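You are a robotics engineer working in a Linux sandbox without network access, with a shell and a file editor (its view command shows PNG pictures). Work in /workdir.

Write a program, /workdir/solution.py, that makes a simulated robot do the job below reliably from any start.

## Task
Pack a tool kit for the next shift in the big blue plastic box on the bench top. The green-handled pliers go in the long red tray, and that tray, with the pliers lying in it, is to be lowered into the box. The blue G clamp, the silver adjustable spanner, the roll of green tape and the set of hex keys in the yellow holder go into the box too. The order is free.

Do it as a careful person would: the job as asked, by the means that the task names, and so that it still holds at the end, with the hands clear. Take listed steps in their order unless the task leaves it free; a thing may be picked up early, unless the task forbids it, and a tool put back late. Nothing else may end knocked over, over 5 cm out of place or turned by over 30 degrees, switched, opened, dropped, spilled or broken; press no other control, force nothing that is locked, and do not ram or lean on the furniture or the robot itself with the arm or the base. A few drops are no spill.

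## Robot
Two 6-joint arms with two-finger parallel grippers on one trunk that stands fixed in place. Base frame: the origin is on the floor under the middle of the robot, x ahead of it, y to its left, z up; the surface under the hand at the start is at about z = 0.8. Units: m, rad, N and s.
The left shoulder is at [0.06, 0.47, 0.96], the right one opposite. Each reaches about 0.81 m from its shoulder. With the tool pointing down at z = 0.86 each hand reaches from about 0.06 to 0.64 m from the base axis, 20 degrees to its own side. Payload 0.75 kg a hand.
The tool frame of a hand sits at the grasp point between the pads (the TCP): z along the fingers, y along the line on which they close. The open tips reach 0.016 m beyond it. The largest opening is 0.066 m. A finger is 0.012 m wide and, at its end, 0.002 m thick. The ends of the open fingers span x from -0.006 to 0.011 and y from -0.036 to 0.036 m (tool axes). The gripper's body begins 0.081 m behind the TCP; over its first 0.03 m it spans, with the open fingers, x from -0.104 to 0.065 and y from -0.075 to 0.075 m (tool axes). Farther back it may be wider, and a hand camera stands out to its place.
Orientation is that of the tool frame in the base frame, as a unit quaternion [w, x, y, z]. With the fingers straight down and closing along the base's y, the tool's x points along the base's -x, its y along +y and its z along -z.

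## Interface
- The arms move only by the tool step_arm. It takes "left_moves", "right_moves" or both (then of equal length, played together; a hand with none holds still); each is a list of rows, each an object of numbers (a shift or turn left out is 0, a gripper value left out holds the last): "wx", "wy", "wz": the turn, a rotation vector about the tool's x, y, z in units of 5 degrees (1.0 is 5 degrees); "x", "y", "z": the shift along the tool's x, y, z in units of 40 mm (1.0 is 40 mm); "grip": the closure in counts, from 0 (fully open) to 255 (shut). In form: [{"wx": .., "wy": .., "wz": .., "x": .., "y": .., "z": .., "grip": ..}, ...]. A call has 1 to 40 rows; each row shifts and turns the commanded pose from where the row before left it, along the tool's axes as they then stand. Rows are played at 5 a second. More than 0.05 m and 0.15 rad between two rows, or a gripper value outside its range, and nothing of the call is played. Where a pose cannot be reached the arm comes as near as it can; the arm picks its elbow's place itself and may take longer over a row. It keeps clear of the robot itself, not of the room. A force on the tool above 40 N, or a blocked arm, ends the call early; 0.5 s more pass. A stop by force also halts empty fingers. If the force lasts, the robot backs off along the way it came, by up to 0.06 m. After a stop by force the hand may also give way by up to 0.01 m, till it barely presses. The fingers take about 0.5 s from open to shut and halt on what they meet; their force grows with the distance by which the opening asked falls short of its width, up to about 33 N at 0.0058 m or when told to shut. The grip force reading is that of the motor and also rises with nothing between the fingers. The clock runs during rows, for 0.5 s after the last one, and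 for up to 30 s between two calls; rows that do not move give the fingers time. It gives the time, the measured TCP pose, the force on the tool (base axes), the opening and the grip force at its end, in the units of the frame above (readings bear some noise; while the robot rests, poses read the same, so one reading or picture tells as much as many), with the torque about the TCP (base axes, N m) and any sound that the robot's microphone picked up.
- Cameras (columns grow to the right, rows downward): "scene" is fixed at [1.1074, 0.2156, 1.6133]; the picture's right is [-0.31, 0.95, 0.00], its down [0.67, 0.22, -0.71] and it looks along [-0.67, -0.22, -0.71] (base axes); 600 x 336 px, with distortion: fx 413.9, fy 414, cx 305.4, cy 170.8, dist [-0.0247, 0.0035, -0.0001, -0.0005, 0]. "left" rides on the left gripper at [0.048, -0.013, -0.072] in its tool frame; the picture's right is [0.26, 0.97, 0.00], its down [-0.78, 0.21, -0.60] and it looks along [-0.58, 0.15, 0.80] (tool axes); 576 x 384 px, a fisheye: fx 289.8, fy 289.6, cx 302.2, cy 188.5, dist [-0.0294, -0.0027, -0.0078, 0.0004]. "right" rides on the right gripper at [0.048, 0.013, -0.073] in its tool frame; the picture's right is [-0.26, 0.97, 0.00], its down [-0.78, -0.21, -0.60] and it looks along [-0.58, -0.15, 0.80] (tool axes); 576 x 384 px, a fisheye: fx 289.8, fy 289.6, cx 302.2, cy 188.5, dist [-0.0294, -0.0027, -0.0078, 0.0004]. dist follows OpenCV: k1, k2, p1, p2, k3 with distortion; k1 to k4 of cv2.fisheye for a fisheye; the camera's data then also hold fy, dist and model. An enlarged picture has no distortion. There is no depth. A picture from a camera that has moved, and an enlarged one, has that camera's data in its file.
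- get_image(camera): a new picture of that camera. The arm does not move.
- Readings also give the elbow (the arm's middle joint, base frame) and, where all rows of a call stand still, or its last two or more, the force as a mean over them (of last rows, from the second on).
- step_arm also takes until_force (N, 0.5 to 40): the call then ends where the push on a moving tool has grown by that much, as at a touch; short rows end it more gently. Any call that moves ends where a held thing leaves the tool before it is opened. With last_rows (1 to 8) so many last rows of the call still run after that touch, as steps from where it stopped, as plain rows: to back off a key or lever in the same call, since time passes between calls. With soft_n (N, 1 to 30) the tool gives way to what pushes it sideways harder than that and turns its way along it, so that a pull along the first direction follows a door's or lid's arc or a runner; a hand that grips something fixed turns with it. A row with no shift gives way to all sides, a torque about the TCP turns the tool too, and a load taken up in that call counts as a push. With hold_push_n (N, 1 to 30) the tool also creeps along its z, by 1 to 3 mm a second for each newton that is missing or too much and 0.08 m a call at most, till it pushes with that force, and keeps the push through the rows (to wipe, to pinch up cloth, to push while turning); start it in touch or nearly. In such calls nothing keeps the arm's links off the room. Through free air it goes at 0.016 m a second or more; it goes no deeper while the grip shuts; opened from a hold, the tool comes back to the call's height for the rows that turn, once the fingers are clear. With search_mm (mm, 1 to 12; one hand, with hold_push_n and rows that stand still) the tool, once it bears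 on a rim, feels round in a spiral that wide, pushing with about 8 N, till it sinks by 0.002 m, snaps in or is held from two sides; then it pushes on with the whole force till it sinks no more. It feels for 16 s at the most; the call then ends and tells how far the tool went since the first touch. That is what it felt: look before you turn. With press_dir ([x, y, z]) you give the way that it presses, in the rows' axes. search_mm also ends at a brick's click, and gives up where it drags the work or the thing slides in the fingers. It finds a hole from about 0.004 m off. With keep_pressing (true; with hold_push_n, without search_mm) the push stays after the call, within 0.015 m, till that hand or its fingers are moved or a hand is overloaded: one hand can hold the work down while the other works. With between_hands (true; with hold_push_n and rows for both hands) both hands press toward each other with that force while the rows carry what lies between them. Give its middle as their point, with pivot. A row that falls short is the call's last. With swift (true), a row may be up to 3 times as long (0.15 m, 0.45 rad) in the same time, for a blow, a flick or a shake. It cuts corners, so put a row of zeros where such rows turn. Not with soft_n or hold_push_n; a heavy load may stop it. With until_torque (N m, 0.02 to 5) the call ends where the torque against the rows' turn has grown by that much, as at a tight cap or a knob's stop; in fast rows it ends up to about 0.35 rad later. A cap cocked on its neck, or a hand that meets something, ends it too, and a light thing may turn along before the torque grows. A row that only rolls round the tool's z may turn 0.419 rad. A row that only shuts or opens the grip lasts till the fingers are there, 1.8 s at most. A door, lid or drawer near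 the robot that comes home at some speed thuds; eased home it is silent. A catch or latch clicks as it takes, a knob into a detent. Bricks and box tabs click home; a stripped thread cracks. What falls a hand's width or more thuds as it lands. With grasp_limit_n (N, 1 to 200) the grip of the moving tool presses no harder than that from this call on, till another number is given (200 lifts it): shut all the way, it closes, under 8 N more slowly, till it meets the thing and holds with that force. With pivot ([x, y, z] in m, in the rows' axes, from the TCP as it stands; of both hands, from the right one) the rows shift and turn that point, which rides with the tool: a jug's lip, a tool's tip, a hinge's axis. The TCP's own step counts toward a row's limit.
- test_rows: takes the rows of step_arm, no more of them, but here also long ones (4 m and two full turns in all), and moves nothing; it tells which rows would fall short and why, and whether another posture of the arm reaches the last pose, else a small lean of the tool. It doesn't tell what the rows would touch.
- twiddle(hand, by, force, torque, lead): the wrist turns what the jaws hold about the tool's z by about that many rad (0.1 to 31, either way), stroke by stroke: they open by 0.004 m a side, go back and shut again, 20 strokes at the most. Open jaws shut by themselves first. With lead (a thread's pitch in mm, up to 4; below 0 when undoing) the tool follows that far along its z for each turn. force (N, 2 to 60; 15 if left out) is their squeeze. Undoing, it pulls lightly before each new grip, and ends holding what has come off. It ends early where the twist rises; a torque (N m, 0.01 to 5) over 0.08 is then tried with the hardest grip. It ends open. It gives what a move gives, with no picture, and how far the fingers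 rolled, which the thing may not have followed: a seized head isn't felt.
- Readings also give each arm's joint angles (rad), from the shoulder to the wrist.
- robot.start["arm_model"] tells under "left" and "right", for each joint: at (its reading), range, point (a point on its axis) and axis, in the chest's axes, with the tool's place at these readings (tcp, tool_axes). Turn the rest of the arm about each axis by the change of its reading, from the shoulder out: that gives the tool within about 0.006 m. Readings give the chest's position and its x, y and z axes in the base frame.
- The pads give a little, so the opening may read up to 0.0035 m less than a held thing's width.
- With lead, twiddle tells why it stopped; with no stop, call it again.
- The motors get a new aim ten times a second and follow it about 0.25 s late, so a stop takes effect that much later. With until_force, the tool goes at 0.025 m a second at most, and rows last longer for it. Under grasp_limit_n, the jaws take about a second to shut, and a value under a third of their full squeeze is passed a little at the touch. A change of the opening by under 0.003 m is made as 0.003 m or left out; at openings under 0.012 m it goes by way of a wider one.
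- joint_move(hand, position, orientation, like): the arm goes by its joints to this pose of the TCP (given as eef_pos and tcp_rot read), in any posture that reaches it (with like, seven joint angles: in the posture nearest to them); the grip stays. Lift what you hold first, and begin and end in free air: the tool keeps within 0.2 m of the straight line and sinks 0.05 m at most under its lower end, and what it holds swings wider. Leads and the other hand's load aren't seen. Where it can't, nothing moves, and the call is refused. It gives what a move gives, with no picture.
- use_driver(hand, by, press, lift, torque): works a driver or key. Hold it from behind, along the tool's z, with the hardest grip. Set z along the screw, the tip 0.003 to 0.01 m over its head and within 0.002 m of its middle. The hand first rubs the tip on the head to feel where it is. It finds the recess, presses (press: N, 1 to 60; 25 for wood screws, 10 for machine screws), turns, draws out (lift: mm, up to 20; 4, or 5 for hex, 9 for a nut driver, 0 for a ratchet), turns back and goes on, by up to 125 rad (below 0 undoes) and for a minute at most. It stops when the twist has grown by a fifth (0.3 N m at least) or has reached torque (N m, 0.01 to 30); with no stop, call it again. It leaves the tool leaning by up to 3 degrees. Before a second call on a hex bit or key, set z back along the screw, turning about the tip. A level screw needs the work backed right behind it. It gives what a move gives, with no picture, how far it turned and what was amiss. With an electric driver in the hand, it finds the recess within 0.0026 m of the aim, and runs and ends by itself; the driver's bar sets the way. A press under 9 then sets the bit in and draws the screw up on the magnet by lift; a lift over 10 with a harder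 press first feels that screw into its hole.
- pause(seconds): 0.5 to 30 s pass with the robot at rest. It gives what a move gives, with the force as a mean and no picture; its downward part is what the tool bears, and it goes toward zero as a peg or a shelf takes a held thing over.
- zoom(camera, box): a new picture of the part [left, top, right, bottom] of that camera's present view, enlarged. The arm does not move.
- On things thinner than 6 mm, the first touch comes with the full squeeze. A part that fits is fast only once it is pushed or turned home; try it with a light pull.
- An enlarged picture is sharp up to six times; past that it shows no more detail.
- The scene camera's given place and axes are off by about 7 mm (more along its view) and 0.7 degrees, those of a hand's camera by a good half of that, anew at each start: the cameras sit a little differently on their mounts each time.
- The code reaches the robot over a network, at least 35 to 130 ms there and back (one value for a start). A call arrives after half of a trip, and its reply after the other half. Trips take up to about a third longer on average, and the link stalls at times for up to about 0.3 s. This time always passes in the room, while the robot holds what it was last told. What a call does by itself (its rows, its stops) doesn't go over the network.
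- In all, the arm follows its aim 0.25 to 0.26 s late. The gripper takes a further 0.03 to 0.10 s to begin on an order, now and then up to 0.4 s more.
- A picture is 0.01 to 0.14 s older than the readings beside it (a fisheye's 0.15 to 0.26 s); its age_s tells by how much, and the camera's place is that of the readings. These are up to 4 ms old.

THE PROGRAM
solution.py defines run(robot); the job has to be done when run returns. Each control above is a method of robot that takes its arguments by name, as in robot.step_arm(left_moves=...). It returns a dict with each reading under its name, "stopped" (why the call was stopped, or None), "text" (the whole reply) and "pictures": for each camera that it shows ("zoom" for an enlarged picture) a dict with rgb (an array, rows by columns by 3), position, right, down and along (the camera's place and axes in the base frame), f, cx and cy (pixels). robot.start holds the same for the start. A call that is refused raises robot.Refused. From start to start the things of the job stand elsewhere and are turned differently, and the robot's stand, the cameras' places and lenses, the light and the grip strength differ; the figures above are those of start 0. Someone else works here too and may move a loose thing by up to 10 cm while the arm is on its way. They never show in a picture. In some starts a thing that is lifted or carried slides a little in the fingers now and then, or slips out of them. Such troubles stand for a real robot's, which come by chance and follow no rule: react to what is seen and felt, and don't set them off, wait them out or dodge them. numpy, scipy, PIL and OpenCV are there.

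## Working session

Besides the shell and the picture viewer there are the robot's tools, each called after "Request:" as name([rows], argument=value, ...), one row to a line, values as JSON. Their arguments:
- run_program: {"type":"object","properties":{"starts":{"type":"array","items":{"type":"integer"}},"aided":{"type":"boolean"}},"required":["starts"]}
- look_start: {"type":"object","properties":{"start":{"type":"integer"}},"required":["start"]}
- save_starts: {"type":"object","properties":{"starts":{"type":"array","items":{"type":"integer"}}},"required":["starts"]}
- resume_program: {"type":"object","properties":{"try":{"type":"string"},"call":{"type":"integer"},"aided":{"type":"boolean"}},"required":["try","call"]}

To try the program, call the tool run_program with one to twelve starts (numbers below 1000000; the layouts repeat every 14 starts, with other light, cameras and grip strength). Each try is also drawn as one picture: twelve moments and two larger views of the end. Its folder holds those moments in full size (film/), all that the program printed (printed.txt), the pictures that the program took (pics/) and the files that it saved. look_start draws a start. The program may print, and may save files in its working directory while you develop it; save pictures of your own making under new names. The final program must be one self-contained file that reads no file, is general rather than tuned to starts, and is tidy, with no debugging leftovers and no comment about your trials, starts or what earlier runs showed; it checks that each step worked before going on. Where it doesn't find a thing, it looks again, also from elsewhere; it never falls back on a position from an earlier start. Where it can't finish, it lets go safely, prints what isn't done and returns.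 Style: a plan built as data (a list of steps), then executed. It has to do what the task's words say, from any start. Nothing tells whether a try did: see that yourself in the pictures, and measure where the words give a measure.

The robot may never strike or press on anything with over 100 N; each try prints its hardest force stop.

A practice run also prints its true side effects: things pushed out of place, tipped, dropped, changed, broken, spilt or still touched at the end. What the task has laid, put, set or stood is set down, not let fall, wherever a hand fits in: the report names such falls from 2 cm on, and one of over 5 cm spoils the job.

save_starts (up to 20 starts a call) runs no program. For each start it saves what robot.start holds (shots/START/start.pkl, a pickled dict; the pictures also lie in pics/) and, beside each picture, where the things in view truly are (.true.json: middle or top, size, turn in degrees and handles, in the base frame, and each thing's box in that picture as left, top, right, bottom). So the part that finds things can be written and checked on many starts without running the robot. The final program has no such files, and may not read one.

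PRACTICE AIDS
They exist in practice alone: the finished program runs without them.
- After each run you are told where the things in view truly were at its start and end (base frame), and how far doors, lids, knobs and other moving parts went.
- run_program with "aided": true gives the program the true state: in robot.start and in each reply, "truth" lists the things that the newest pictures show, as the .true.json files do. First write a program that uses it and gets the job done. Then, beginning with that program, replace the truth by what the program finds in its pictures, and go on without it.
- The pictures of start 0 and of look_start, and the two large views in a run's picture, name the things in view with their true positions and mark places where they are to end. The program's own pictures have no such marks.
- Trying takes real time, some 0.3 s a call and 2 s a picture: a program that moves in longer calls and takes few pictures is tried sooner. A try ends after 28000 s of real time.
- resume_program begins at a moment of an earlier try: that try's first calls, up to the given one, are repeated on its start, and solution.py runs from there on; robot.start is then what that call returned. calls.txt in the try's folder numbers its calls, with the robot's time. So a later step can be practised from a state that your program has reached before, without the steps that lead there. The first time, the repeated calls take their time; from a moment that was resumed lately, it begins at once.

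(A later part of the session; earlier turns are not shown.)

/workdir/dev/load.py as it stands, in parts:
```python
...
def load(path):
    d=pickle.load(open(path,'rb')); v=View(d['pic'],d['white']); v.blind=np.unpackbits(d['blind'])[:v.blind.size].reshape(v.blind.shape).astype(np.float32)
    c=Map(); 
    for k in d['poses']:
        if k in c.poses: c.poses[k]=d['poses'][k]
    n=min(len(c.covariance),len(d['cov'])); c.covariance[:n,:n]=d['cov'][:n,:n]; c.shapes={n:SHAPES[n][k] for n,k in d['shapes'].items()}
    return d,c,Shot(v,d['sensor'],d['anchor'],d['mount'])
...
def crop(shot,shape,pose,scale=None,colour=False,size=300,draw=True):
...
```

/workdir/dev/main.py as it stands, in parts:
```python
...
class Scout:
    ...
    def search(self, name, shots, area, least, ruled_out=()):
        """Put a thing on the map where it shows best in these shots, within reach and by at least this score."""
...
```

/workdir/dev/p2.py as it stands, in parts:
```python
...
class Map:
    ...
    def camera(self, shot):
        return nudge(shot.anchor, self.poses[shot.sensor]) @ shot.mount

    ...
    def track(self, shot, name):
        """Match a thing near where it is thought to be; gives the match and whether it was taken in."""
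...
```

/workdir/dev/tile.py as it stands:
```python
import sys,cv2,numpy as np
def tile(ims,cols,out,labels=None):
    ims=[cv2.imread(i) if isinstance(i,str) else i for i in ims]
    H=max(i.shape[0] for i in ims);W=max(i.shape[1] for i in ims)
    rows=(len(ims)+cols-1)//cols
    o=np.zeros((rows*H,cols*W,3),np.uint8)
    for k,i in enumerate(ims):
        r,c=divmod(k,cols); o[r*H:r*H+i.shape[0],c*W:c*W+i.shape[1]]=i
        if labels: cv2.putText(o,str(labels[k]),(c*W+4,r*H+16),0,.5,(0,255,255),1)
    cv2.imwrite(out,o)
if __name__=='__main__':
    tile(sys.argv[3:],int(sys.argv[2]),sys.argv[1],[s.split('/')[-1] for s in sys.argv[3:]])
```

```bash
cd /workdir/dev && sed -n 420,640p p2.py
```

```text
def crowding(gap, least, wanted):
    """The cost of a gap: none if it is as wanted, infinite under the least."""
    return np.where(gap < least, np.inf, 3 * (1 - ramp(gap, least, wanted)) ** 2)


@dataclass(eq=False)
class Hold:
    """An arm's hand on a thing."""
    arm: Arm
    name: str
    shape: Shape
    grip: Grip
    pose: np.ndarray        # of the hand in the thing's frame
    cost: float


@dataclass(eq=False)
class Load:
    """A thing that is being carried."""
    hold: Hold              # as it was taken
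    pose: np.ndarray        # of the hand in the thing's frame, as last seen
    width: float            # of the fingers when they had shut on it
    origin: np.ndarray      # of the thing where it was taken
    contents: dict          # the shapes, and the poses in its frame, of what lies in it
    weight: float = 0.0

    def holds(self):
        """Two ways to set it down: held level as it hangs, or left to be turned level by the floor."""
        pinch = apply(self.hold.pose, PINCH)
        slide = self.hold.pose @ inv(self.pose)
        level = frame(turn([0, 0, yaw_of(slide)]), apply(slide, pinch)) @ shift(*-pinch)
        droop = np.arccos(min(slide[2, 2], 1))
        headroom = crowding(apply(self.pose, BODY)[:, 2].min(), 0.008, 0.025)
        return [replace(self.hold, pose=self.pose, cost=1 + headroom),
                replace(self.hold, pose=inv(level) @ self.hold.pose, cost=(droop / (8 * DEG)) ** 2)]


def hand_on(grip, flip, pitch, roll):
    """The hand's pose in a thing's frame, at a grip and with a lean in degrees."""
    rotation = Rotation.from_euler("ZYX", [grip.yaw + flip, pitch * DEG, roll * DEG]).as_matrix()
    tips = block((-0.008, 0.002), (-grip.snug / 2, grip.snug / 2), (-TIP,)) @ rotation.T
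    x, y, _ = rotation @ PINCH
    return frame(rotation, (grip.x - x, grip.y - y, grip.tip_height - tips[:, 2].min()))


def clearance_cost(chart, lying, points, name, margin=0.0):
    """The cost of how near points in the frame of a thing, lying at a pose, come to the other things."""
    cost = 0.0
    for other, shape in chart.shapes.items():
        near = apply(inv(chart.poses[other]) @ lying, points)
        near = near[(near[:, 2] < shape.height + 0.04) & (norm(near[:, :2], axis=1) < shape.radius + 0.04)]
        if other != name and len(near):
            gap = shape.distance(near, shape.hollow and chart.within(lying, other))
            cost += crowding(gap - margin, *((0.006, 0.03) if shape.height > 0.05 else (-0.002, 0.012)))
    return cost


def tray_grips(chart):
    """Pinches of the tray's long walls, the cheapest beside the weight of what lies in it."""
    weight = sum(0.75 * apply(inv(chart.poses["tray"]) @ chart.poses[name], (0.012, 0, 0))[0]
                 for name in chart.contents("tray")[:1])
    return [Grip(x, y, 0, 0.0025, 0.013, 0.003, ((x - weight) / 0.03) ** 2, roll=8)
            for x in weight + np.arange(-0.04, 0.041, 0.01) for y in (-0.031, 0.031)]


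def holds_on(chart, arms, name):
    """The ways in which the arms can take a thing where it lies, the easiest first."""
    lying, holds = chart.poses[name], []
    for grip in tray_grips(chart) if name == "tray" else chart.shapes[name].grips:
        points = hand_points(grip.opening)
        pitches = [p for p in (0, 10, -10, 18, -18, 25, -25, 32, -32, 38, -38, 44, -44) if abs(p) <= grip.pitch]
        rolls = [r for r in (0, 8, -8, 16, -16, 24, -24, 30, -30) if abs(r) <= grip.roll]
        for flip, pitch, roll in itertools.product((0, np.pi), pitches, rolls):
            pose = hand_on(grip, flip, pitch, roll)
            strains = [(arm, arm.strain(shift(z=0.03) @ lying @ pose)) for arm in arms]
            strains = [(arm, strain) for arm, strain in strains if np.isfinite(strain)]
            if strains:
                cost = grip.cost + (pitch / grip.pitch) ** 2 + 2 * abs(roll / max(grip.roll, 1))
                cost += crowding(apply(pose, BODY)[:, 2].min(), 0.008, 0.025)
                cost += clearance_cost(chart, lying, apply(pose, points), name)
                holds += [Hold(arm, name, chart.shapes[name], grip, pose, cost + strain)
                          for arm, strain in strains if np.isfinite(cost)]
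    return sorted(holds, key=lambda hold: hold.cost)


class Places:
    """Where on the box's floor a thing can be laid with one of its holds, in the box's frame."""

    def __init__(self, chart, holds):
        shape = holds[0].shape
        length, width, floor = BOX.hollow
        walls = np.array([length, width, length, width]) / 2
        grid = [np.arange(-(size // 0.024), size // 0.024 + 1) * 0.012 for size in (length, width)]
        x, y, turns = (column.ravel() for column in np.meshgrid(*grid, np.arange(len(HEADINGS))))
        spun = (np.arange(len(HEADINGS)) - turns[:, None]) % len(HEADINGS)
        moved = np.c_[x, y] @ DIRECTIONS.T
        room = (walls - (shape.extents[spun] + moved)[:, ::QUARTER]).min(1)
        x, y, turns, spun, moved, room = (column[room > 0.008] for column in (x, y, turns, spun, moved, room))
        self.poses = np.array([flat(0, 0, yaw, floor) for yaw in HEADINGS])[turns]
        self.poses[:, 0, 3], self.poses[:, 1, 3] = x, y
        self.outlines = shape.extents[spun] + moved
        self.fingers = self.outlines.copy()
        self.costs, self.holds = np.full(len(x), np.inf), np.full(len(x), None)
        over_rim = shift(z=BOX.height + 0.02) @ chart.poses["box"] @ self.poses
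        for hold in holds[:200]:
            points = apply(hold.pose, hand_points(hold.grip.width + 0.02))
            heights = points[:, 2] - max(points[:, 2].min() - 0.02, 0)
            low = extents(points[heights < BOX.height + 0.012])
            gap = (walls - low[spun[:, ::QUARTER]] - moved[:, ::QUARTER]).min(1)
            costs = hold.cost + crowding(gap, 0.008, 0.035)
            better = np.flatnonzero(costs < self.costs)
            costs[better] += hold.arm.strain(over_rim[better] @ hold.pose)
            better = better[costs[better] < self.costs[better]]
            self.costs[better], self.holds[better] = costs[better], hold
            self.fingers[better] = extents(points[heights < 0.03])[spun[better]] + moved[better]
        self.costs += crowding(room, 0.008, 0.03)
        keep = np.isfinite(self.costs)
        for column in ("poses", "outlines", "fingers", "costs", "holds"):
            setattr(self, column, getattr(self, column)[keep])

    def beside(self, outline_there):
        """What it costs at each place that something with these extents lies in the box."""
        opposite = np.roll(outline_there, 2 * QUARTER)
        gap = np.minimum((-self.outlines - opposite).max(1), (-self.fingers - opposite).max(1) + 0.005)
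        return 3 * ramp(-gap, -0.022, 0) ** 2 + 20 * ramp(-gap, -0.005, 0.003) + 300 * np.maximum(-gap, 0)


def arrange(places, there):
    """A place for each thing, such that they cost least together; by taking some out and laying them anew."""
    alone = [options.costs + sum(map(options.beside, there)) for options in places]

    @functools.lru_cache(200)
    def pair(thing, other, place):
        return places[thing].beside(places[other].outlines[place])

    def costs(thing, layout):
        return alone[thing] + sum(pair(thing, *laid) for laid in layout.items())

    random, found = np.random.default_rng(0), []
    total, layout = np.inf, {}
    for heat in np.tile(np.geomspace(2, 0.05, 60), 3 * len(places) - 2):
        trial = {thing: place for thing, place in layout.items() if random.random() < 0.55}
        for thing in random.permutation([thing for thing in range(len(places)) if thing not in trial]).tolist():
            trial[thing] = np.argmin(costs(thing, trial) - heat * random.gumbel(size=len(alone[thing])))
        cost = sum(costs(thing, {other: trial[other] for other in range(thing)})[trial[thing]] for thing in trial)
        if cost < total + 20 * heat:
            total, layout = cost, trial
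            found.append((total, layout))
    return min(found, key=lambda item: item[0])


def place_in_box(chart, holds, later):
    """The hold, and the pose in the box, that leave the best places for the later things."""
    there = [extents(apply(inv(chart.poses["box"]) @ chart.poses[name], chart.shapes[name].corners))
             for name in chart.contents("box") if name != holds[0].name]
    first = Places(chart, holds)
    if not len(first.costs):
        raise Trouble(f"no place in the box can be reached with the {holds[0].name}")
    total, layout = arrange([first] + [places for places in later if len(places.costs)], there)
    place_in_box.total = total
    return first.holds[layout[0]], first.poses[layout[0]]


def place_in_tray(chart, holds):
    """The hold, and the pose in the tray, by which a thing is laid along its middle.

    Where the fingers would not fit between the walls, the thing is set on its rear end with its front raised.
    """
    options = []
    for hold in holds:
        fingers = np.vstack([wire(part, MM) for part in finger_wedges(hold.grip.width + GAPS["tray"])])
        rear = hold.shape.extents[2 * QUARTER] - 0.006
        for tilt in np.arange(0, 14, 0.5) * DEG:
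            raised = shift(x=-0.012 - rear, z=TRAY.hollow[2]) @ frame(turn([0, -tilt, 0])) @ shift(x=rear)
            if TRAY.distance(apply(raised @ hold.pose, fingers), from_within=True) > 0.002:
                break
        points = apply(raised @ hold.pose, hand_points(hold.grip.width))
        for yaw in (0, np.pi):
            lying = chart.poses["tray"] @ flat(0, 0, yaw)
            cost = hold.cost + hold.arm.strain(shift(z=0.06) @ lying @ raised @ hold.pose) + (hold.pose[0, 0] > 0)
            cost += clearance_cost(chart, lying, points[points[:, 2] > 0.04], hold.name)
            options.append((cost, hold, flat(0, 0, yaw) @ raised))
    cost, hold, seat = min(options, key=lambda option: option[0])
    if not np.isfinite(cost):
        raise Trouble(f"the tray cannot be reached with the {hold.name}")
    return hold, seat


def room_beside(chart, name, pose):
    """How far from the box the hand has to work on a thing that lies at this pose."""
    spot = [(grip.x, grip.y, 0) for grip in chart.shapes[name].grips] + [(0, 0, 0)]
    return BOX.distance(apply(inv(chart.poses["box"]) @ pose, spot[:1]))


def place_aside(chart, holds):
    """A hold, and a free pose on the bench close by, where the box is not in the hand's way."""
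    name, shape = holds[0].name, holds[0].shape
    rim, _ = walk(hull(shape.corners) * [1, 1, 0], 0.008)
    steps, options = np.arange(-0.12, 0.121, 0.012), []
    for x, y, yaw in itertools.product(steps, steps, np.arange(-2, 3) * 15 * DEG):
        lying = nudge(chart.poses[name], flat(x, y, yaw))
        cost = crowding(room_beside(chart, name, lying), ROOM + 0.005, ROOM + 0.025) + norm([x, y, 0.1 * yaw]) / 0.03
        if np.isfinite(cost):
            options.append((cost + 2 * clearance_cost(chart, lying, rim, name, 0.008), lying))
    options = [(cost + hold.cost + hold.arm.strain(shift(z=0.03) @ lying @ hold.pose)
                + clearance_cost(chart, lying, apply(hold.pose, hand_points(hold.grip.opening)), name), hold, lying)
               for cost, lying in sorted(options, key=lambda option: option[0])[:15] for hold in holds[:15]]
    cost, hold, lying = min(options, key=lambda option: option[0], default=(np.inf, None, None))
    if not np.isfinite(cost):
        raise Trouble(f"there is no free place near the {name}")
    return hold, lying
```

```bash
cd /workdir/dev && cat p3.py
```

```text
# ---------------------------------------------------------------- looking

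def at_height(pose, z):
    return shift(z=z - pose[2, 3]) @ pose


def apart(a, b):
    """How far two poses differ, with a turn counted at 0.1 m from its axis."""
    difference = untwist(inv(a) @ b)
    return norm(difference[:3]) + 0.1 * norm(difference[3:])


class Scout:
    """Moves the hands over the bench, and keeps the map up to date with the cameras."""

    def __init__(self, robot):
        self.link, self.chart = Link(robot), Map()
        self.arms = [Arm(side, self.link, self.chart) for side in SIDES]
        self.first_pictures = robot.start["pictures"]
        self.scene = View(self.first_pictures["scene"])
        self.whites = {}

    def hover(self, arm, pose, reach=EASY_REACH):
        """The pose at a height where the hand and its load clear the box."""
        height = CRUISE
        if arm.load:
            corners = np.vstack([apply(at_height(hand, 0) @ inv(arm.load.pose), arm.load.hold.shape.corners)
                                 for hand in (arm.pose, pose)])
            height = max(height, BENCH + BOX.height + 0.035 - corners[:, 2].min())
        return arm.drawn_in(at_height(pose, height), reach)

    def rise(self, arm):
        if arm.pose[2, 3] < self.hover(arm, arm.pose)[2, 3] - 0.012:
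            arm.go(self.hover(arm, arm.pose), pace=0.015)

    def travel(self, arm, goal):
        """Go up and over to a pose, with the other arm out of the way."""
        for other in self.arms:
            if other is not arm and apart(other.pose, other.home) > 0.05:
                self.rise(other)
                other.go(other.home)
        if apart(arm.pose, goal) > 0.02:
            self.rise(arm)
            arm.go(goal, pace=0.02 if arm.load else 0.03)

    def go_home(self):
        for arm in self.arms:
            self.travel(arm, arm.home)

    def hand_shot(self, arm, picture=None):
        if picture is None:
            self.link.call("pause", seconds=0.5)
            arm.check_grip()
            picture = self.link.call("get_image", camera=arm.side)["pictures"][arm.side]
        view = View(picture, self.whites.get(arm.side))
        view.cover(finger_blocks(arm.read("width")), inv(arm.mount))
        if arm.load:
            self.measure_load(arm, view)
            shape = arm.load.hold.shape
            view.cover(shape.seen + shape.bare, inv(arm.load.pose @ arm.mount))
        return Shot(view, arm.side, arm.reading, arm.mount)

    def measure_load(self, arm, view):
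        """Find how the carried thing lies in the hand; it may have slid or swung round the pinch."""
        load, shape, wobble = arm.load, arm.load.hold.shape, arm.load.hold.grip.wobble
        swings = [shift(*PINCH) @ frame(turn([roll * DEG, pitch * DEG, 0])) @ shift(*-PINCH)
                  for roll, pitch in itertools.product((0, wobble, -wobble), (0, 15, -15, 35, -35))]
        best = None
        for hand in [load.hold.pose] + [load.pose @ swing for swing in swings]:
            match = fit(view, shape.colour, shape.contour, inv(hand @ arm.mount),
                        spread(4, 1.5, 2, wobble, 8, min(wobble, 4)), 22, pivot=hand @ shift(*PINCH))
            slid = apply(inv(arm.mount @ match.pose), PINCH) - apply(load.hold.pose, PINCH)
            match.support *= norm(slid) < 0.025
            if best is None or match.in_view > 0.12 and match.support > best.support + 0.12:
                best = match
            if best.support > 0.8:
                break
        seen = inv(arm.mount @ best.pose)
        if best.support > (LIKELY if apart(seen, load.pose) < 0.025 else SURE):
            load.pose = seen
        return best

    def scene_shot(self, area):
        """An enlarged picture of an area of the bench, or None if the scene camera does not see it."""
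        camera = nudge(self.scene.stated, self.chart.poses["scene"])
        pixels = self.scene.pixels(apply(inv(camera), block(*area, (BENCH, BENCH + 0.03))))
        size = self.scene.blind.shape[::-1]
        low, high = np.clip(pixels.min(0), 0, size), np.clip(pixels.max(0), 0, size)
        if (high - low).min() < 20:
            return None
        reply = self.link.call("zoom", camera="scene", box=[int(edge) for edge in (*low, *high)])
        view = View(reply["pictures"]["zoom"], self.scene.white)
        shot = Shot(view, "scene", view.stated, np.eye(4))
        for arm in self.arms:
            view.cover(arm.parts(), inv(self.chart.camera(shot)))
        return shot

    def nearest_arm(self, point):
        return min(self.arms, key=lambda arm: norm(point[:2] - arm.shoulder[:2]))

    def search(self, name, shots, area, least, ruled_out=()):
        """Put a thing on the map where it shows best in these shots, within reach and by at least this score."""
        best = None
        for shot in filter(None, shots):
            for shape, match in self.chart.seek(shot, name, area):
                point = (self.chart.camera(shot) @ match.pose)[:2, 3]
                if match.score > least and norm(point - self.nearest_arm(point).shoulder[:2]) < 0.8 \
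                        and all(norm(point - other) > 0.03 for other in ruled_out):
                    best, least = (shot, name, shape, match), match.score
            if least > CERTAIN:
                break
        if best:
            self.chart.adopt(*best)
        return bool(best)

    def refresh(self, shot, target=None):
        """Bring the map up to date with a shot, seeking the target and what has gone; gives what it showed."""
        chart, shown = self.chart, set()
        if target in chart.shapes and target != "box":
            chart.loosen(target, spread(4, 4, 0, 0, 0, 3))
        for name in [name for name in SHAPES if shot and name in chart.shapes]:
            match, taken = chart.track(shot, name)
            sought = name == target or match.in_view > 0.6 and match.support < 0.4
            if taken or sought and self.search(name, [shot], around(chart.poses[name], 0.12), SURE):
                shown.add(name)
        return shown

    def overview(self):
        """Check the box, and what lies round it, with the scene camera."""
        return self.refresh(self.scene_shot(around(self.chart.poses["box"], 0.3)), "box")

    def look_over(self, arm, point, bearing=0.0):
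        """A shot of a point on the bench by a hand camera above it."""
        heading = np.arctan2(*(point[:2] - arm.shoulder[:2])[::-1]) + bearing
        self.travel(arm, arm.drawn_in(flat(*point[:2], heading, CRUISE + 0.015) @ shift(x=-0.06), EASY_REACH))
        return self.hand_shot(arm)

    def vantages(self):
        """Shots that together cover the work area, from ever more places."""
        for ys in ((-0.6, -0.1), (0.1, 0.6), (-0.25, 0.25)):
            self.go_home()
            yield self.scene_shot(((0.25, 0.8), ys))
        for arm in self.arms:
            self.go_home()
            yield self.hand_shot(arm)
        for y, x in itertools.product((-0.1, -0.3, -0.5, 0.1, 0.3, 0.5), (0.36, 0.6)):
            yield self.look_over(self.nearest_arm(np.array([x, y])), np.array([x, y]))

    def leads(self, name):
        """The places where a thing may be, one by one, with the thing put on the map at each."""
        if name in self.chart.shapes:
            yield self.chart.poses[name][:2, 3]
        tried = []
        for shot in self.vantages():
            if self.search(name, [shot], WORK_AREA, LIKELY, tried):
                tried.append(self.chart.poses[name][:2, 3])
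                yield tried[-1]

    def find(self, name):
        """Look at a thing from above, wherever it now is; gives the things that this look showed."""
        for point in self.leads(name):
            for bearing in (0, 0.6, -0.6):
                shown = self.overview() if name == "box" else set()
                if name not in shown:
                    shown = self.refresh(self.look_over(self.nearest_arm(point), point, bearing), name)
                if name in shown:
                    return shown
            self.chart.forget(name)
        raise Trouble(f"the {name} cannot be found")

    def inspect(self, names, shown=frozenset()):
        """Make sure where these things are, unless they have just been shown."""
        for name in names:
            if name not in shown:
                shown = shown | self.find(name)

    def survey(self):
        """Calibrate the hand cameras, and put on the map what can be seen from afar."""
        self.search("box", [Shot(self.scene, "scene", self.scene.stated, np.eye(4))], WORK_AREA, LIKELY)
        for arm in self.arms:
            picture = self.first_pictures[arm.side]
            arm.mount = calibrate_mount(View(picture), arm.mount, arm.read("width"))
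            self.refresh(self.hand_shot(arm, picture))
        shots = list(itertools.islice(self.vantages(), 5))
        for arm, shot in zip(self.arms, shots[3:]):
            self.whites[arm.side] = shot.view.white
        for name in SHAPES:
            if name in self.chart.shapes or self.search(name, shots, WORK_AREA, LIKELY):
                for shot in filter(None, shots):
                    self.chart.track(shot, name)


# ---------------------------------------------------------------- handling

class Blocked(Trouble):
    """The load could not be set down there; it is still in the hand."""


class Packer(Scout):
    """Carries out the steps of a plan."""

    def __init__(self, robot, plan):
        super().__init__(robot)
        self.plan, self.made = plan, set()

    def ready(self, step):
        return step.carrying is None or self.chart.seated(step.carrying, step.thing)

    def done(self, step):
        return step in self.made and self.chart.seated(step.thing, step.holder) and self.ready(step)

    def holds(self, name):
        holds = holds_on(self.chart, self.arms, name)
        if not holds:
            raise Trouble(f"the {name} cannot be reached")
        return holds

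    def choose(self, step, holds, later):
        return place_in_box(self.chart, holds, later) if step.holder == "box" else place_in_tray(self.chart, holds)

    def later_places(self, step):
        """Where in the box the things of the other open steps could go."""
        names = [other.thing for other in self.plan if other is not step and not self.done(other)
                 and other.holder == step.holder and other.thing in self.chart.shapes]
        return [Places(self.chart, holds) for holds in (holds_on(self.chart, self.arms, name) for name in names) if holds]

    def grasp(self, hold):
        """Bring the hand down on a thing, watching it on the way, and shut the fingers on it."""
        arm, name, grip, chart = hold.arm, hold.name, hold.grip, self.chart
        spare = (grip.opening - grip.snug) / 2 * abs(hold.pose[2, 1]) / hold.pose[2, 2]

        def goal():
            """As deep as the wide open fingers may go."""
            return chart.poses[name] @ hold.pose @ shift(z=spare)

        def check(shown):
            points = apply(hold.pose, hand_points(grip.opening))
            if not shown or chart.shapes[name] is not hold.shape or apart(goal(), planned) > 0.025:
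                raise Trouble(f"the {name} is no longer where it was")
            if not np.isfinite(clearance_cost(chart, chart.poses[name], points, name, -0.003)):
                raise Trouble(f"there is no room for the hand at the {name}")

        planned = goal()
        arm.fingers(grip.opening)
        self.travel(arm, self.hover(arm, planned))
        self.overview()
        self.refresh(self.hand_shot(arm))
        check(True)
        arm.settle(self.hover(arm, goal()), 6 * MM, 1)
        if arm.lower(shift(z=0.04) @ goal()) > 0.015:
            raise Trouble(f"something is in the way of the {name}")
        check(name in self.refresh(self.hand_shot(arm), name))
        arm.settle(shift(z=0.03) @ goal(), 2 * MM, 3)
        if arm.lower(shift(z=0.003) @ goal()) > 0.007:
            raise Trouble(f"the fingers came down on the {name}")
        if grip.snug < grip.opening - 0.003:
            arm.fingers(grip.snug)
        arm.feel_floor(shift(z=-grip.tip_height) @ chart.poses[name] @ hold.pose)
        arm.go(chart.poses[name] @ hold.pose, 0.01)
        arm.settle(chart.poses[name] @ hold.pose, 2 * MM, 2)
        arm.fingers(0)
        width = arm.read("width")
        if not max(grip.width - 0.009, 0.3 * grip.width) < width < grip.width + 0.009:
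            arm.fingers(max(grip.opening, width + 0.004))
            raise Trouble(f"the fingers missed the {name}")
        lying = chart.poses[name]
        contents = {other: (chart.shapes[other], inv(lying) @ chart.poses[other]) for other in chart.contents(name)}
        taken = replace(hold, shape=hold.shape.shut or hold.shape, pose=inv(lying) @ arm.pose)
        arm.load = Load(taken, taken.pose, width, lying, contents)
        for other in (name, *contents):
            chart.forget(other)
        self.made = {step for step in self.made if name not in (step.thing, step.carrying)}

    def pick(self, hold):
        arm = hold.arm
        self.grasp(hold)
        arm.go(shift(z=0.04) @ arm.pose, pace=0.008)
        arm.load.weight = np.clip(arm.burden(1), 0, 7)
        self.hand_shot(arm)

    def lay(self, arm, step, later):
        """Bring the load down until it rests in the step's holder."""
        chart, load, holder = self.chart, arm.load, step.holder
        holds = load.holds()
        hold, seat = self.choose(step, holds, later)
        planned = chart.poses[holder] @ seat

        def goal():
            return chart.poses[holder] @ seat @ load.holds()[holds.index(hold)].pose

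        def look(shown=frozenset()):
            shown = shown | self.refresh(self.hand_shot(arm), None if holder in shown else holder)
            if holder not in shown:
                shown = self.refresh(self.scene_shot(around(planned, 0.25)), holder)
            if holder not in shown or apart(chart.poses[holder] @ seat, planned) > 0.02:
                raise Blocked(f"the {holder} is no longer where it was")

        self.travel(arm, self.hover(arm, goal(), REACH))
        look(self.overview() & {"box"})
        arm.settle(self.hover(arm, goal(), REACH), 5 * MM, 2)
        heights, tolerance = ((0.035,), 4 * MM) if holder == "box" else ((0.055, 0.035), 1.3 * MM)
        for height in heights:
            if arm.lower(shift(z=height) @ goal()) > 0.015:
                raise Blocked(f"something is in the way into the {holder}")
            look({"box"})
            arm.settle(shift(z=height) @ goal(), tolerance)
        arm.lower(shift(z=-0.002) @ goal())
        self.hand_shot(arm)
        inside = chart.fits(load.hold.shape, arm.pose @ inv(load.pose), holder, proud=0.035)
        if not inside or arm.pose[2, 3] > goal()[2, 3] + 0.015:
            raise Blocked(f"the {step.thing} did not come down in the {holder}")

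    def release(self, arm, gap):
        """Let go of the load and draw the fingers out; gives the things that a look then shows."""
        rest, opening = arm.pose, arm.read("width") + gap
        arm.fingers(opening)
        if arm.read("width") < min(opening, FULL_OPENING) - 0.0015:
            arm.fingers(arm.read("width") - 0.001)          # or they would jam between the tray's walls
        name = arm.unload(JUST_LAID)
        laid = self.chart.poses[name]
        for tries_left in (1, 0):
            arm.go(shift(z=0.04) @ rest, pace=0.008)
            shown = self.refresh(self.hand_shot(arm), name)
            came_along = name in shown and self.chart.poses[name][2, 3] > laid[2, 3] + 0.024
            if not came_along or not tries_left:
                break
            arm.lower(shift(z=0.006) @ rest)
            arm.fingers(opening + 0.008)
            self.chart.put(name, self.chart.shapes[name], laid, JUST_LAID)
        self.withdraw(arm)
        return shown

    def put(self, arm, lying):
        """Lower the load to a pose below it and leave it there."""
        arm.lower(shift(z=-0.002) @ lying @ arm.load.holds()[1].pose)
        self.release(arm, 0.005)

    def withdraw(self, arm):
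        self.rise(arm)
        if arm.read("width") < FULL_OPENING - 0.004:
            arm.fingers(FULL_OPENING)

    def set_aside(self, name):
        """Move a thing a little way off the box, so that the hand has room there."""
        hold, lying = place_aside(self.chart, self.holds(name))
        self.pick(hold)
        hold.arm.go(shift(z=0.04) @ lying @ hold.pose, pace=0.01)
        self.put(hold.arm, lying)

    def squeeze(self, name):
        """Shut a thing that lies open, where it lies."""
        hold = self.holds(name)[0]
        self.grasp(hold)
        self.inspect([name], self.release(hold.arm, 0.012))
        if self.chart.shapes[name].shut:
            raise Trouble(f"the {name} did not stay shut")

    def perform(self, step):
        """Make a step, and look whether it holds."""
        chart, things = self.chart, [name for name in (step.thing, step.carrying) if name]
        self.inspect(["box", step.holder] + things, {"box"} & chart.shapes.keys())
        if self.done(step):
            return
        if step.holder == "tray" and room_beside(chart, "tray", chart.poses["tray"]) < ROOM:
            self.set_aside("tray")
            self.inspect([step.holder] + things)
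        if chart.shapes[step.thing].shut:
            self.squeeze(step.thing)
        if not self.ready(step):
            raise Trouble(f"the {step.thing} does not hold the {step.carrying}")
        later = self.later_places(step)
        hold, _ = self.choose(step, self.holds(step.thing), later)
        self.pick(hold)
        for tries_left in (2, 1, 0):
            try:
                self.lay(hold.arm, step, later)
                break
            except Blocked:
                if not tries_left:
                    raise
                self.rise(hold.arm)
        self.made.add(step)
        self.inspect(things, self.release(hold.arm, GAPS[step.holder]))
        if not self.done(step):
            raise Trouble(f"the {step.thing} did not stay in the {step.holder}")

    def put_back(self, arm):
        self.travel(arm, self.hover(arm, arm.load.origin @ arm.load.hold.pose))
        self.put(arm, arm.load.origin)

    def put_down(self, arm):
        self.put(arm, at_height(arm.pose @ inv(arm.load.holds()[1].pose), BENCH))

    def recover(self):
        """Leave the hands empty, open and up; a load goes back to where it was taken."""
        for arm in self.arms:
            for way in (self.put_back, self.put_down):
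                with suppress(Trouble):
                    if arm.load:
                        way(arm)
            with suppress(Trouble):
                self.withdraw(arm)

    def review(self):
        """With the hands out of the way, see whether the steps that were made still hold."""
        self.go_home()
        shown = self.overview() if "box" in self.chart.shapes else set()
        self.inspect(["box"] + [step.thing for step in self.plan if step in self.made], shown)


# ---------------------------------------------------------------- the plan

@dataclass(frozen=True)
class Step:
    """Lay a thing in a holder, with another thing lying in it if one is named."""
    thing: str
    holder: str
    carrying: str = None


PLAN = [
    Step("pliers", "tray"),
    Step("tray", "box", carrying="pliers"),
    Step("clamp", "box"),
    Step("spanner", "box"),
    Step("hex keys", "box"),
    Step("tape", "box"),
]
ROUNDS, TRIES = 3, 3        # passes through the plan, and tries of a step in each


def run(robot):
    packer = Packer(robot, PLAN)

    def attempt(action, *arguments):
        try:
            action(*arguments)
        except Trouble as trouble:
            print(f"Trouble: {trouble}.")
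            packer.recover()

    attempt(packer.survey)
    for _ in range(ROUNDS):
        for step in PLAN:
            for _ in range(TRIES):
                if not packer.done(step) and packer.ready(step):
                    attempt(packer.perform, step)
        attempt(packer.review)
        if all(map(packer.done, PLAN)):
            break
    attempt(packer.go_home)
    undone = [f"the {step.thing} into the {step.holder}" for step in PLAN if not packer.done(step)]
    print(f"Not done: {', '.join(undone)}." if undone else "The kit is packed.")
```

```bash
cd /workdir/dev && cat devlog.py sm.sh lg.sh tr.sh; cat q7.py q8.py q9.py q5.py load.py; ls ../runs
```

```text
"""Development harness: logs what main.py does, with overlays, and compares with the truth when aided."""
import sys,time,os,pickle,traceback
import numpy as np, cv2
import main as M
from numpy.linalg import inv,norm
np.set_printoptions(suppress=True,linewidth=200,precision=1)
NAMES={'parts tote':'box','pin tray':'tray','pliers':'pliers','g clamp':'clamp','adjustable spanner':'spanner','insulating tape':'tape','hex key set':'hex keys','oil bottle':'bottle'}
S=dict(n=0,truth={},t=0,views=[],job=None,calls=0)
F=None
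def log(*a):
    print(f"[{S['t']:6.1f}]",*a,file=F,flush=True)
def p6(T):
    yaw=M.yaw_of(T); lean=M.untwist(M.frame(M.turn([0,0,-yaw])@T[:3,:3]))[3:5]
    return '(%.1f %.1f %.1f | %.1f %.1f yaw %.1f)'%(*(T[:3,3]*1000),*np.degrees(lean),np.degrees(yaw))
def wrap(obj,name,after=None,before=None):
    f=getattr(obj,name)
    def g(*a,**k):
        if before: before(*a,**k)
        r=f(*a,**k)
        if after: after(r,*a,**k)
        return r
    setattr(obj,name,g)
def flush():
    for v in S['views']:
        cv2.imwrite(f'ov/{v.number:03d}.jpg',v.draw,[cv2.IMWRITE_JPEG_QUALITY,88])
    S['views']=S['views'][-6:]
def draw(view,colour,contour,m,label,col):
    if not hasattr(view,'draw'): return
    eye=inv(m.pose)[:3,3]; pts,ways=contour(eye,max(.003,5*norm(eye)/view.f))
    uv=view.pixels(M.apply(m.pose,pts))
    for u in uv:
        if np.isfinite(u).all() and abs(u).max()<2000: cv2.circle(view.draw,(int(round(u[0])),int(round(u[1]))),1,col,-1)
    c=np.clip(np.median(uv,0),[0,12],[480,370]); cv2.putText(view.draw,label,(int(c[0]),int(c[1])),0,.4,col,1)
def install(robot):
    global F
    F=open('log.txt','w'); os.makedirs('ov',exist_ok=True); os.makedirs('shots',exist_ok=True)
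    def truth(r):
        for t in r.get('truth') or []:
            if t['name'] in NAMES: S['truth'][NAMES[t['name']]]=t
    truth(robot.start)
    def view_init(r,v,pic,*a,**k):
        v.number=S['n']; S['n']+=1; v.draw=np.ascontiguousarray(pic['rgb'][...,::-1]); S['views'].append(v)
        cv2.putText(v.draw,str(v.number),(4,16),0,.6,(0,255,255),2)
    wrap(M.View,'__init__',view_init)
    def called(r,link,control,**k):
        S['t']=r.get('t',S['t']); truth(r); S['calls']+=1
        if control=='step_arm':
            for side in M.SIDES:
                rows=k.get(side+'_moves')
                if rows:
                    o={a:b for a,b in k.items() if 'moves' not in a}
                    S['line']=f"   #{S['calls']} {side[0]}{len(rows)} F {np.array(r[side+'_contact_force']).round().astype(int)} w {r[side+'_width']*1000:.1f}"+(' STOP '+r['stopped'].replace('the force on the tool changed by as much as was asked; the commanded pose now lies on the row','').replace("'s line, as far along as the tool got",'guard') if r['stopped'] else '')
                    if 'grip' in rows[0]: log(S['line'],'grip %.0f'%rows[0]['grip'],'gf %.1f'%r[side+'_gripper_force'])
            extra=[l for l in r['text'].split('\n') if l and not l.startswith(('t:','left_','right_','chest','left joints','right joints'))]
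            extra=[l for l in extra if 'as was asked' not in l and 'stops so far' not in l and 'passed its limit' not in l and 'hardest press' not in l]
            if extra: log('   TEXT',extra)
    wrap(M.Link,'call',called)
    def moved(r,arm,goal,*a,**k):
        poses=[goal]
        d=M.untwist(inv(poses[-1])@arm.pose)
        log(S['line'],f"-> {p6(poses[-1])} miss {(arm.pose[:3,3]-poses[-1][:3,3])*1000} {np.degrees(norm(d[3:])):.1f} L{1000*norm(arm.span(arm.reading)):.0f} b{arm.burden(-1):.1f}/{arm.burden(1):.1f}")
    wrap(M.Arm,'move',moved)
    fit=M.fit
    def fit2(view,colour,contour,*a,**k):
        m=fit(view,colour,contour,*a,**k); S['last']=(view,colour,contour,m); return m
    M.fit=fit2
    def err(chart,name):
        t=S['truth'].get(name)
        if not t: return ''
        P=chart.poses[name]; c=P[:3,3]+(P[:3,1]*-.0075 if name=='pliers' else 0); per=chart.shapes[name].period
        return 'err %s yaw %.1f'%((c-[*t['centre'][:2],t['foot_top_z'][0]])*1000,np.degrees(M.wrap(M.yaw_of(P)-np.radians(t['yaw']),per)) if per else 0)
    def tracked(r,chart,shot,name):
        m=r[0]
        if m.in_view>.1:
            draw(*S['last'][:3],m,f'{name} {m.support:.2f}',(0,255,0) if r[1] else (0,0,255))
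            log(f"  v{shot.view.number} {shot.sensor} track {name} {m.support:.2f}/{m.in_view:.2f} {'ok' if r[1] else 'FAIL'} {p6(chart.poses[name])} {err(chart,name)}")
    wrap(M.Map,'track',tracked)
    def sought(r,chart,shot,name,area):
        log(f"  v{shot.view.number} {shot.sensor} seek {name}",[f'{m.support:.2f}/{m.in_view:.2f}@{((chart.camera(shot)@m.pose)[:2,3]*1000).round()}' for s,m in r[:3]])
        for s,m in r[:1]: draw(shot.view,s.colour,s.contour,m,f'{name}? {m.score:.2f}',(255,0,255))
    wrap(M.Map,'seek',sought)
    wrap(M.Map,'adopt',lambda r,chart,shot,name,*a:log(f"  v{shot.view.number} adopt {name} {p6(chart.poses[name])} {err(chart,name)}"))
    def shot_done(r,job,*a,**k):
        if r is None: return
        v=r.view; e=cv2.Canny((v.blind*255).astype(np.uint8),50,100)>0; v.draw[e]=(255,255,0)
        loads={a.side:(a.load.hold.name,a.load.pose,M.SHAPES[a.load.hold.name].index(a.load.hold.shape),a.read('width')) for a in job.arms if a.load}
        pickle.dump(dict(pic=v.picture,white=v.white,blind=np.packbits(v.blind>0),sensor=r.sensor,anchor=r.anchor,mount=r.mount,poses=job.chart.poses,cov=job.chart.covariance,shapes={n:M.SHAPES[n].index(s) for n,s in job.chart.shapes.items()},loads=loads,truth=dict(S['truth']),widths={a.side:a.read('width') for a in job.arms}),open(f'shots/{v.number:03d}.pkl','wb'))
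        flush()
    wrap(M.Scout,'hand_shot',shot_done); wrap(M.Scout,'scene_shot',shot_done)
    def loaded(m,job,arm,view):
        draw(*S['last'][:3],m,f'held {m.support:.2f}',(0,255,255))
        log(f"  v{view.number} held {m.support:.2f}/{m.in_view:.2f} in hand {p6(inv(arm.load.pose))} world {p6(arm.pose@inv(arm.load.pose))}")
    wrap(M.Scout,'measure_load',loaded)
    wrap(M.Packer,'grasp',before=lambda job,h:log(f"PICK {h.name} {h.arm.side} cost {h.cost:.2f} hand {p6(h.pose)} armerr {np.degrees(M.untwist(job.chart.poses[h.arm.side])[3:])} {job.chart.poses[h.arm.side][:3,3]*1000}"))
    wrap(M.Arm,'feel_floor',lambda r,arm,pose:log('  FLOOR dz %.1f b %.1f'%(1000*(arm.chart.poses[arm.side][2,3]-S['z']),arm.burden(-1))),before=lambda arm,pose:S.update(z=arm.chart.poses[arm.side][2,3]))
    wrap(M.Packer,'lay',before=lambda job,*a:log("LAY"))
    wrap(M.Packer,'choose',lambda r,job,step,holds,later:log("CHOSE",step.thing,holds.index(r[0]),p6(r[1]),'L %.0f'%(1000*norm(r[0].arm.span(r[0].arm.as_read(M.shift(z=.14)@job.chart.poses[step.holder]@r[1]@r[0].pose))))))
    wrap(M.Packer,'set_aside',before=lambda job,n:log('ASIDE',n))
    wrap(M.Packer,'review',before=lambda job:log("REVIEW"))
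    wrap(M.Scout,'find',before=lambda job,n:log("FIND",n,'cpu %.0f'%time.process_time()))
    wrap(M.Trouble,'__init__',before=lambda t,*a:log("TROUBLE",*a))
def run(robot):
    install(robot)
    try: M.run(robot)
    except Exception:
        traceback.print_exc(); log(traceback.format_exc())
    flush(); log('END cpu %.0f calls %d views %d'%(time.process_time(),S['calls'],S['n']))
# sm.sh RUN [from to]
awk -v a=${2:-0} -v b=${3:-99999} '{t=substr($0,2,6)+0} t>=a&&t<=b' /workdir/runs/$1/log.txt | sed "s/'hardest press[^']*',\? \?//" | grep -v "TEXT \[\]" | grep "FLOOR\|PICK\|held\|TROUBLE\|STOP\|REVIEW\|ASIDE\|END\|TEXT\|Error\|grip 255" | sed 's/armerr.*//; s/stopped in //; s/the force on the tool //; s/world.*|/w/; s/(the readings.*//; s/; the commanded.*//; s/  */ /g' | cut -c1-125
# lg.sh RUN from to [pattern to drop]
awk -v a=$2 -v b=$3 '{t=substr($0,2,6)+0} t>=a&&t<=b' /workdir/runs/$1/log.txt | grep -v "hardest press.*N.\]$\|stops so far\|${4:-track\|seek}" | sed 's/stopped in //; s/the force on the tool //; s/(the readings.*measured one//; s/ (right hand)//; s/ (left hand)//' | cut -c1-175
for r in "$@"; do echo "== $r"; grep "TROUBLE\|STOP\|ASIDE\|END\|Error" /workdir/runs/$r/log.txt | grep -v "guard" | sed 's/armerr.*//; s/stopped in //; s/the force on the tool //' | cut -c1-170; done
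from q5 import *
items=pickle.load(open('spn.pkl','rb'))[::2]
NEW=replace(SPANNER,holes=metres([rounded(10.5,10.5,5.25,(7,),at=(-91.5,1)),prism([(64,-8.7),(69.6,10.2),(55,14.6),(49.2,-4.2)],(12,))]))
def best(c,shot,shape,starts):
    pose=inv(c.camera(shot))@c.poses['spanner']; J=c.sensitivity(shot,'spanner'); cov=J@c.covariance@J.T+spread(4.5,4.5,2,1,1,3)
    doubt=np.sqrt(np.diag(cov)); reach=2.5*(doubt[:3].max()+doubt[3:].max()*shape.radius)*shot.view.f/norm(pose[:3,3])
    ms=[fit(shot.view,'steel',shape.contour,pose@shift(x=dx),cov,min(reach,r),c.hidden(shot,'spanner')) for dx,r in starts]
    return max(ms,key=lambda m:m.support),pose
if __name__=='__main__':
  acc={}; rows=[]
  for f,vis,dist in items:
    d,c,shot=load(f); flip=d['shapes']['spanner']
    if flip: continue
    a,P=best(c,shot,SPANNER,[(0,99)]); b,_=best(c,shot,NEW,[(0,99)]); e,_=best(c,shot,NEW,[(0,99),(0,8),(.006,8),(-.006,8),(.012,8),(-.012,8)])
    rows.append((dist,a.support,b.support,e.support,*(untwist(inv(P)@e.pose)[:3]*1000),*(untwist(inv(a.pose)@e.pose)[:3]*1000)))
    if e.support>.7:
        for z in (.007,.012):
            im=rect(shot,e.pose,z).astype(np.float32).mean(2); m=im>0
            g=np.hypot(cv2.Sobel(cv2.GaussianBlur(im,(0,0),1.5),cv2.CV_32F,1,0),cv2.Sobel(cv2.GaussianBlur(im,(0,0),1.5),cv2.CV_32F,0,1))*cv2.erode(m.astype(np.uint8),np.ones((15,15)))
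            A=acc.setdefault(z,[0,0,0]); A[0]=A[0]+im; A[1]=A[1]+g; A[2]=A[2]+m
  rows=np.array(sorted(rows)); print(rows[::2]); print(rows.mean(0))
  out=[]
  for z,A in acc.items():
    for k in (0,1):
        im=cv2.cvtColor(cv2.normalize(A[k]/np.maximum(A[2],1),None,0,255,cv2.NORM_MINMAX).astype(np.uint8),cv2.COLOR_GRAY2BGR); out.append(deco(im,NEW) if k else im)
  cv2.imwrite('t.png',np.vstack(out))
from q5 import *
items=pickle.load(open('spn.pkl','rb'))
def make(p):
    L=21.5-p['end']
    return Shape('steel',metres([
        prism([(8,1-p['w0']/2),(8,1+p['w0']/2),(p['end']+9,1+p['w1']/2),(p['end']+3,1+p['w1']*.36),(p['end'],1+p['w1']*.14),(p['end'],1-p['w1']*.14),(p['end']+3,1-p['w1']*.36),(p['end']+9,1-p['w1']/2)],(p['hl'],p['hh'])),
        prism([(7,1-p['w0']/2),(7,1+p['w0']/2),(38,14),(44,-13)],(p['nl'],p['nh'])),
        prism([(35, 6), (39.5, 21), (45.5, 25.5), (70.5, 28), (74, 0), (64, -24), (50.5, -18), (43, -13)], (p['bl'], p['bh']))*[1,p['sy'],1],
        prism([(70, 28), (83.5, 24.5), (95.5, 15), (103, 0), (72, 9)], (p['jl'], p['jh']))*[1,p['sy'],1],
        prism([(71.5, -3), (97, -13), (85.5, -24), (75.5, -27.5), (63.5, -24)], (p['jl'], p['jh']))*[1,p['sy'],1]]),
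        holes=metres([rounded(2*p['r'],2*p['r'],p['r'],(p['hh'],),at=(p['hole'],1)),prism([(64,-8.7),(69.6,10.2),(55,14.6),(49.2,-4.2)],(p['bh'],))+[p['wx'],0,0]]))
p=dict(end=-105,w0=19,w1=20,hl=4,hh=10,nl=4,nh=11,bl=3,bh=14.5,jl=4,jh=13,sy=1,r=5.25,hole=-95,wx=0)
step=dict(end=1.5,w0=.7,w1=.7,hl=1.5,hh=1.5,nl=1.5,nh=1.5,bl=2,bh=1,jl=2,jh=1.5,sy=.015,r=.6,hole=1.5,wx=.7)
data=[]; S=make(p)
for f,vis,dist in items:
    d,c,shot=load(f)
    if d['shapes']['spanner'] or '009_start1' in f and len(data)%2: continue
    n=sum(c.track(shot,n)[1] for n in ('box','clamp','tape') if n in c.shapes)
    pose=inv(c.camera(shot))@c.poses['spanner']; J=c.sensitivity(shot,'spanner'); cov=J@c.covariance@J.T+spread(5,5,.5,.3,.3,3)
    ms=[fit(shot.view,'steel',S.contour,pose@shift(x=dx),cov,r) for dx,r in [(0,30),(0,8),(.006,8),(-.006,8),(.012,8),(-.012,8)]]
    m=max(ms,key=lambda m:m.support)
    if m.support>.72:
        shot.view.colour('steel'); shot.view.maps={'steel':shot.view.maps['steel']}
        prior=pose@flat(*untwist(inv(pose)@m.pose)[[0,1,5]])
        data.append((shot.view,prior,cov))
data=data[::max(1,len(data)//40)]
print(len(data),flush=True)
def score(p):
    S=make(p); t=[]
    for v,prior,cov in data:
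        m=fit(v,'steel',S.contour,prior,cov,5); eye=inv(m.pose)[:3,3]
        pts,ways=S.contour(eye,.002); dd,found,iv,_=v.edges('steel',m.pose,pts,ways,3)
        e=untwist(inv(prior)@m.pose)
        t.append((found*np.exp(-.5*(dd/max(.8,.0005*v.f/norm(eye)))**2)).sum()/iv.sum()-.004*e@inv(cov)@e)
    return np.mean(t)
b=score(p); print(b)
for rnd in range(3):
    for k in p:
        for sg in (1,-1):
            moved=False
            while True:
                q=dict(p); q[k]+=sg*step[k]; s=score(q)
                if s>b+.0005: p,b,moved=q,s,True
                else: break
            if moved: break
    print(round(b,3),{k:round(v,2) for k,v in p.items()},flush=True)
    if rnd==1: step={k:v/2 for k,v in step.items()}
from q5 import *
items=pickle.load(open('spn.pkl','rb'))
rows=[]
for f,vis,dist in items:
    d,c,shot=load(f); shape=c.shapes['spanner']; t=d['truth']['spanner']
    n=sum(c.track(shot,n)[1] for n in ('box','clamp','tape') if n in c.shapes)
    pose=inv(c.camera(shot))@c.poses['spanner']; J=c.sensitivity(shot,'spanner'); cov=J@c.covariance@J.T+spread(4.5,4.5,2,1,1,3)
    doubt=np.sqrt(np.diag(cov)); reach=2.5*(doubt[:3].max()+doubt[3:].max()*shape.radius)*shot.view.f/norm(pose[:3,3])
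    ms=[fit(shot.view,'steel',shape.contour,pose@shift(x=dx,y=dy),cov,min(reach,r),c.hidden(shot,'spanner')) for dx,dy,r in [(0,0,99),(0,0,11),(.008,0,11),(-.008,0,11),(0,.006,11),(0,-.006,11)]]
    e=max(ms,key=lambda m:m.support); W=c.camera(shot)@e.pose
    rows.append((dist,n,d['shapes']['spanner'],ms[0].support,ms[1].support,e.support,*((W[:3,3]-[*t['centre'][:2],.8])*1000)))
rows=np.array(sorted(rows)); print(rows[::4]); print(rows.mean(0)); print([(rows[:,k]>.7).mean() for k in (3,4,5)])
near=rows[:,0]<.16; print(rows[near].mean(0),rows[near].std(0))
from load import *
import sys
def rect(shot,pose,z=.011,k=4.0):
    xs=np.arange(-115,115,1/k)*MM; ys=np.arange(38,-38,-1/k)*MM
    g=np.stack([*np.meshgrid(xs,ys),np.full((len(ys),len(xs)),z)],-1)
    im=sample(np.ascontiguousarray(shot.view.picture['rgb'][...,::-1]),shot.view.pixels(apply(pose,g)),0)
    return im
def deco(im,shape,k=4.0):
    for part in shape.seen+shape.holes:
        p=hull(part); cv2.polylines(im,[np.c_[(p[:,0]*1000+115)*k,(38-p[:,1]*1000)*k].astype(np.int32)],True,(0,0,255),1)
    for x in range(-110,111,10): cv2.line(im,(int((x+115)*k),0),(int((x+115)*k),10 if x%50 else 20),(0,255,255))
    return im
if __name__=='__main__':
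    ims=[]
    for r,n in (('014_start7',53),('014_start7',50),('013_start2',96),('013_start2',94)):
        d,c,shot=load(f'../runs/{r}/shots/{n:03d}.pkl')
        res=c.seek(shot,'spanner',around(c.poses['spanner'],.03)); s,m=res[0]; print(r,n,shot.sensor,SHAPES['spanner'].index(s),m.support,m.in_view)
        ims.append(deco(rect(shot,m.pose),s))
    cv2.imwrite('t.png',np.vstack(ims))
from main import *
import pickle,glob
from tile import tile
np.set_printoptions(suppress=True,linewidth=200,precision=2)
def load(path):
    d=pickle.load(open(path,'rb')); v=View(d['pic'],d['white']); v.blind=np.unpackbits(d['blind'])[:v.blind.size].reshape(v.blind.shape).astype(np.float32)
    c=Map(); 
    for k in d['poses']:
        if k in c.poses: c.poses[k]=d['poses'][k]
    n=min(len(c.covariance),len(d['cov'])); c.covariance[:n,:n]=d['cov'][:n,:n]; c.shapes={n:SHAPES[n][k] for n,k in d['shapes'].items()}
    return d,c,Shot(v,d['sensor'],d['anchor'],d['mount'])
def tpose(t,name):
    P=flat(*t['centre'][:2],t['yaw']*DEG,max(t['foot_top_z'][0],.8))
    return P@shift(y=.0075) if name=='pliers' else P
def crop(shot,shape,pose,scale=None,colour=False,size=300,draw=True):
    v=shot.view; eye=inv(pose)[:3,3]; pts,ways=shape.contour(eye,.003); uv=v.pixels(apply(pose,pts))
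    d,found,inv_,_=v.edges(shape.colour,pose,pts,ways,3); slack=max(1.5,1.2*MM*v.f/norm(eye))
    lo,hi=uv.min(0),uv.max(0); c=(lo+hi)/2; k=size/((hi-lo).max()*1.3)
    A=np.array([[k,0,size/2-k*c[0]],[0,k,size/2-k*c[1]]])
    src=v.picture['rgb'][...,::-1] if not colour else cv2.cvtColor(cv2.normalize(v.colour(shape.colour),None,0,255,cv2.NORM_MINMAX).astype(np.uint8),cv2.COLOR_GRAY2BGR)
    im=cv2.warpAffine(np.ascontiguousarray(src),A,(size,size),flags=cv2.INTER_CUBIC)
    if draw:
      for u,f,i,dd in zip(uv,found,inv_,d):
        p=A@[*u,1]; cv2.circle(im,(int(p[0]),int(p[1])),1,(255,255,0) if not i else (0,255,0) if f and abs(dd)<slack else (0,255,255) if f else (0,0,255),-1)
    return im
002_start4
003_start0
003_start13
003_start4
003_start6
004_start2
006_start0
007_start0
007_start2
007_start5
008_start0
009_start0
009_start1
010_start0
010_start1
011_start1
011_start2
012_start0
012_start2
012_start7
013_start2
013_start7
014_start0
014_start7
015_start2
015_start7
016_start2
016_start7
```

```bash
cd /workdir/dev && cat > h1.py <<'E'
from load import *
import re
items=[]
for log in sorted(glob.glob('../runs/*/log.txt')):
    r=log.split('/')[2]
    for l in open(log):
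        m=re.search(r'v(\d+) (\w+) track hex keys ([\d.]+)/([\d.]+) (\w+)',l)
        if m and m.group(2)!='scene' and float(m.group(4))>.5:
            f=f'../runs/{r}/shots/{int(m.group(1)):03d}.pkl'
            import os
            if os.path.exists(f): items.append((f,float(m.group(3)),float(m.group(4))))
print(len(items))
out=[]
for f,s,v in items:
    try: d,c,shot=load(f)
    except Exception as e: print(f,e); continue
    if 'hex keys' not in c.shapes: continue
    pose=inv(c.camera(shot))@c.poses['hex keys']
    out.append((f,s,v,norm(pose[:3,3]),d['shapes']['hex keys']))
pickle.dump(out,open('hex.pkl','wb'))
a=np.array([o[1:] for o in out])
for lo,hi in ((0,.12),(.12,.16),(.16,.22),(.22,.3),(.3,1)):
    k=(a[:,2]>lo)&(a[:,2]<=hi); print(lo,hi,k.sum(),a[k,0].mean(),np.sort(a[k,0])[:10])
near=[o for o in out if o[3]<.17]
ims=[]
for o in near[:24]:
    d,c,shot=load(o[0]); m,_=c.track(shot,'hex keys'); im=crop(shot,c.shapes['hex keys'],m.pose,size=330)
    cv2.putText(im,o[0][8:].replace('/shots','')[:-4]+' %.2f'%m.support,(3,14),0,.45,(0,255,255),1); ims.append(im)
while len(ims)%4: ims.append(ims[0]*0)
cv2.imwrite('t.png',np.vstack([np.hstack(ims[i:i+4]) for i in range(0,min(len(ims),12),4)]))
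E
python h1.py
```

```text
257
0 0.12 0 nan []
0.12 0.16 35 0.7568571428571428 [0.08 0.2  0.32 0.62 0.63 0.66 0.66 0.68 0.69 0.7 ]
0.16 0.22 3 0.8033333333333333 [0.65 0.85 0.91]
0.22 0.3 37 0.8008108108108108 [0.04 0.63 0.65 0.66 0.7  0.7  0.72 0.73 0.75 0.77]
0.3 1 163 0.8645398773006135 [0.   0.   0.01 0.04 0.16 0.17 0.2  0.38 0.42 0.47]/workdir/dev/h1.py:23: RuntimeWarning: Mean of empty slice.
  k=(a[:,2]>lo)&(a[:,2]<=hi); print(lo,hi,k.sum(),a[k,0].mean(),np.sort(a[k,0])[:10])
numpy/_core/_methods.py:144: RuntimeWarning: invalid value encountered in scalar divide
  ret = ret.dtype.type(ret / rcount)
```

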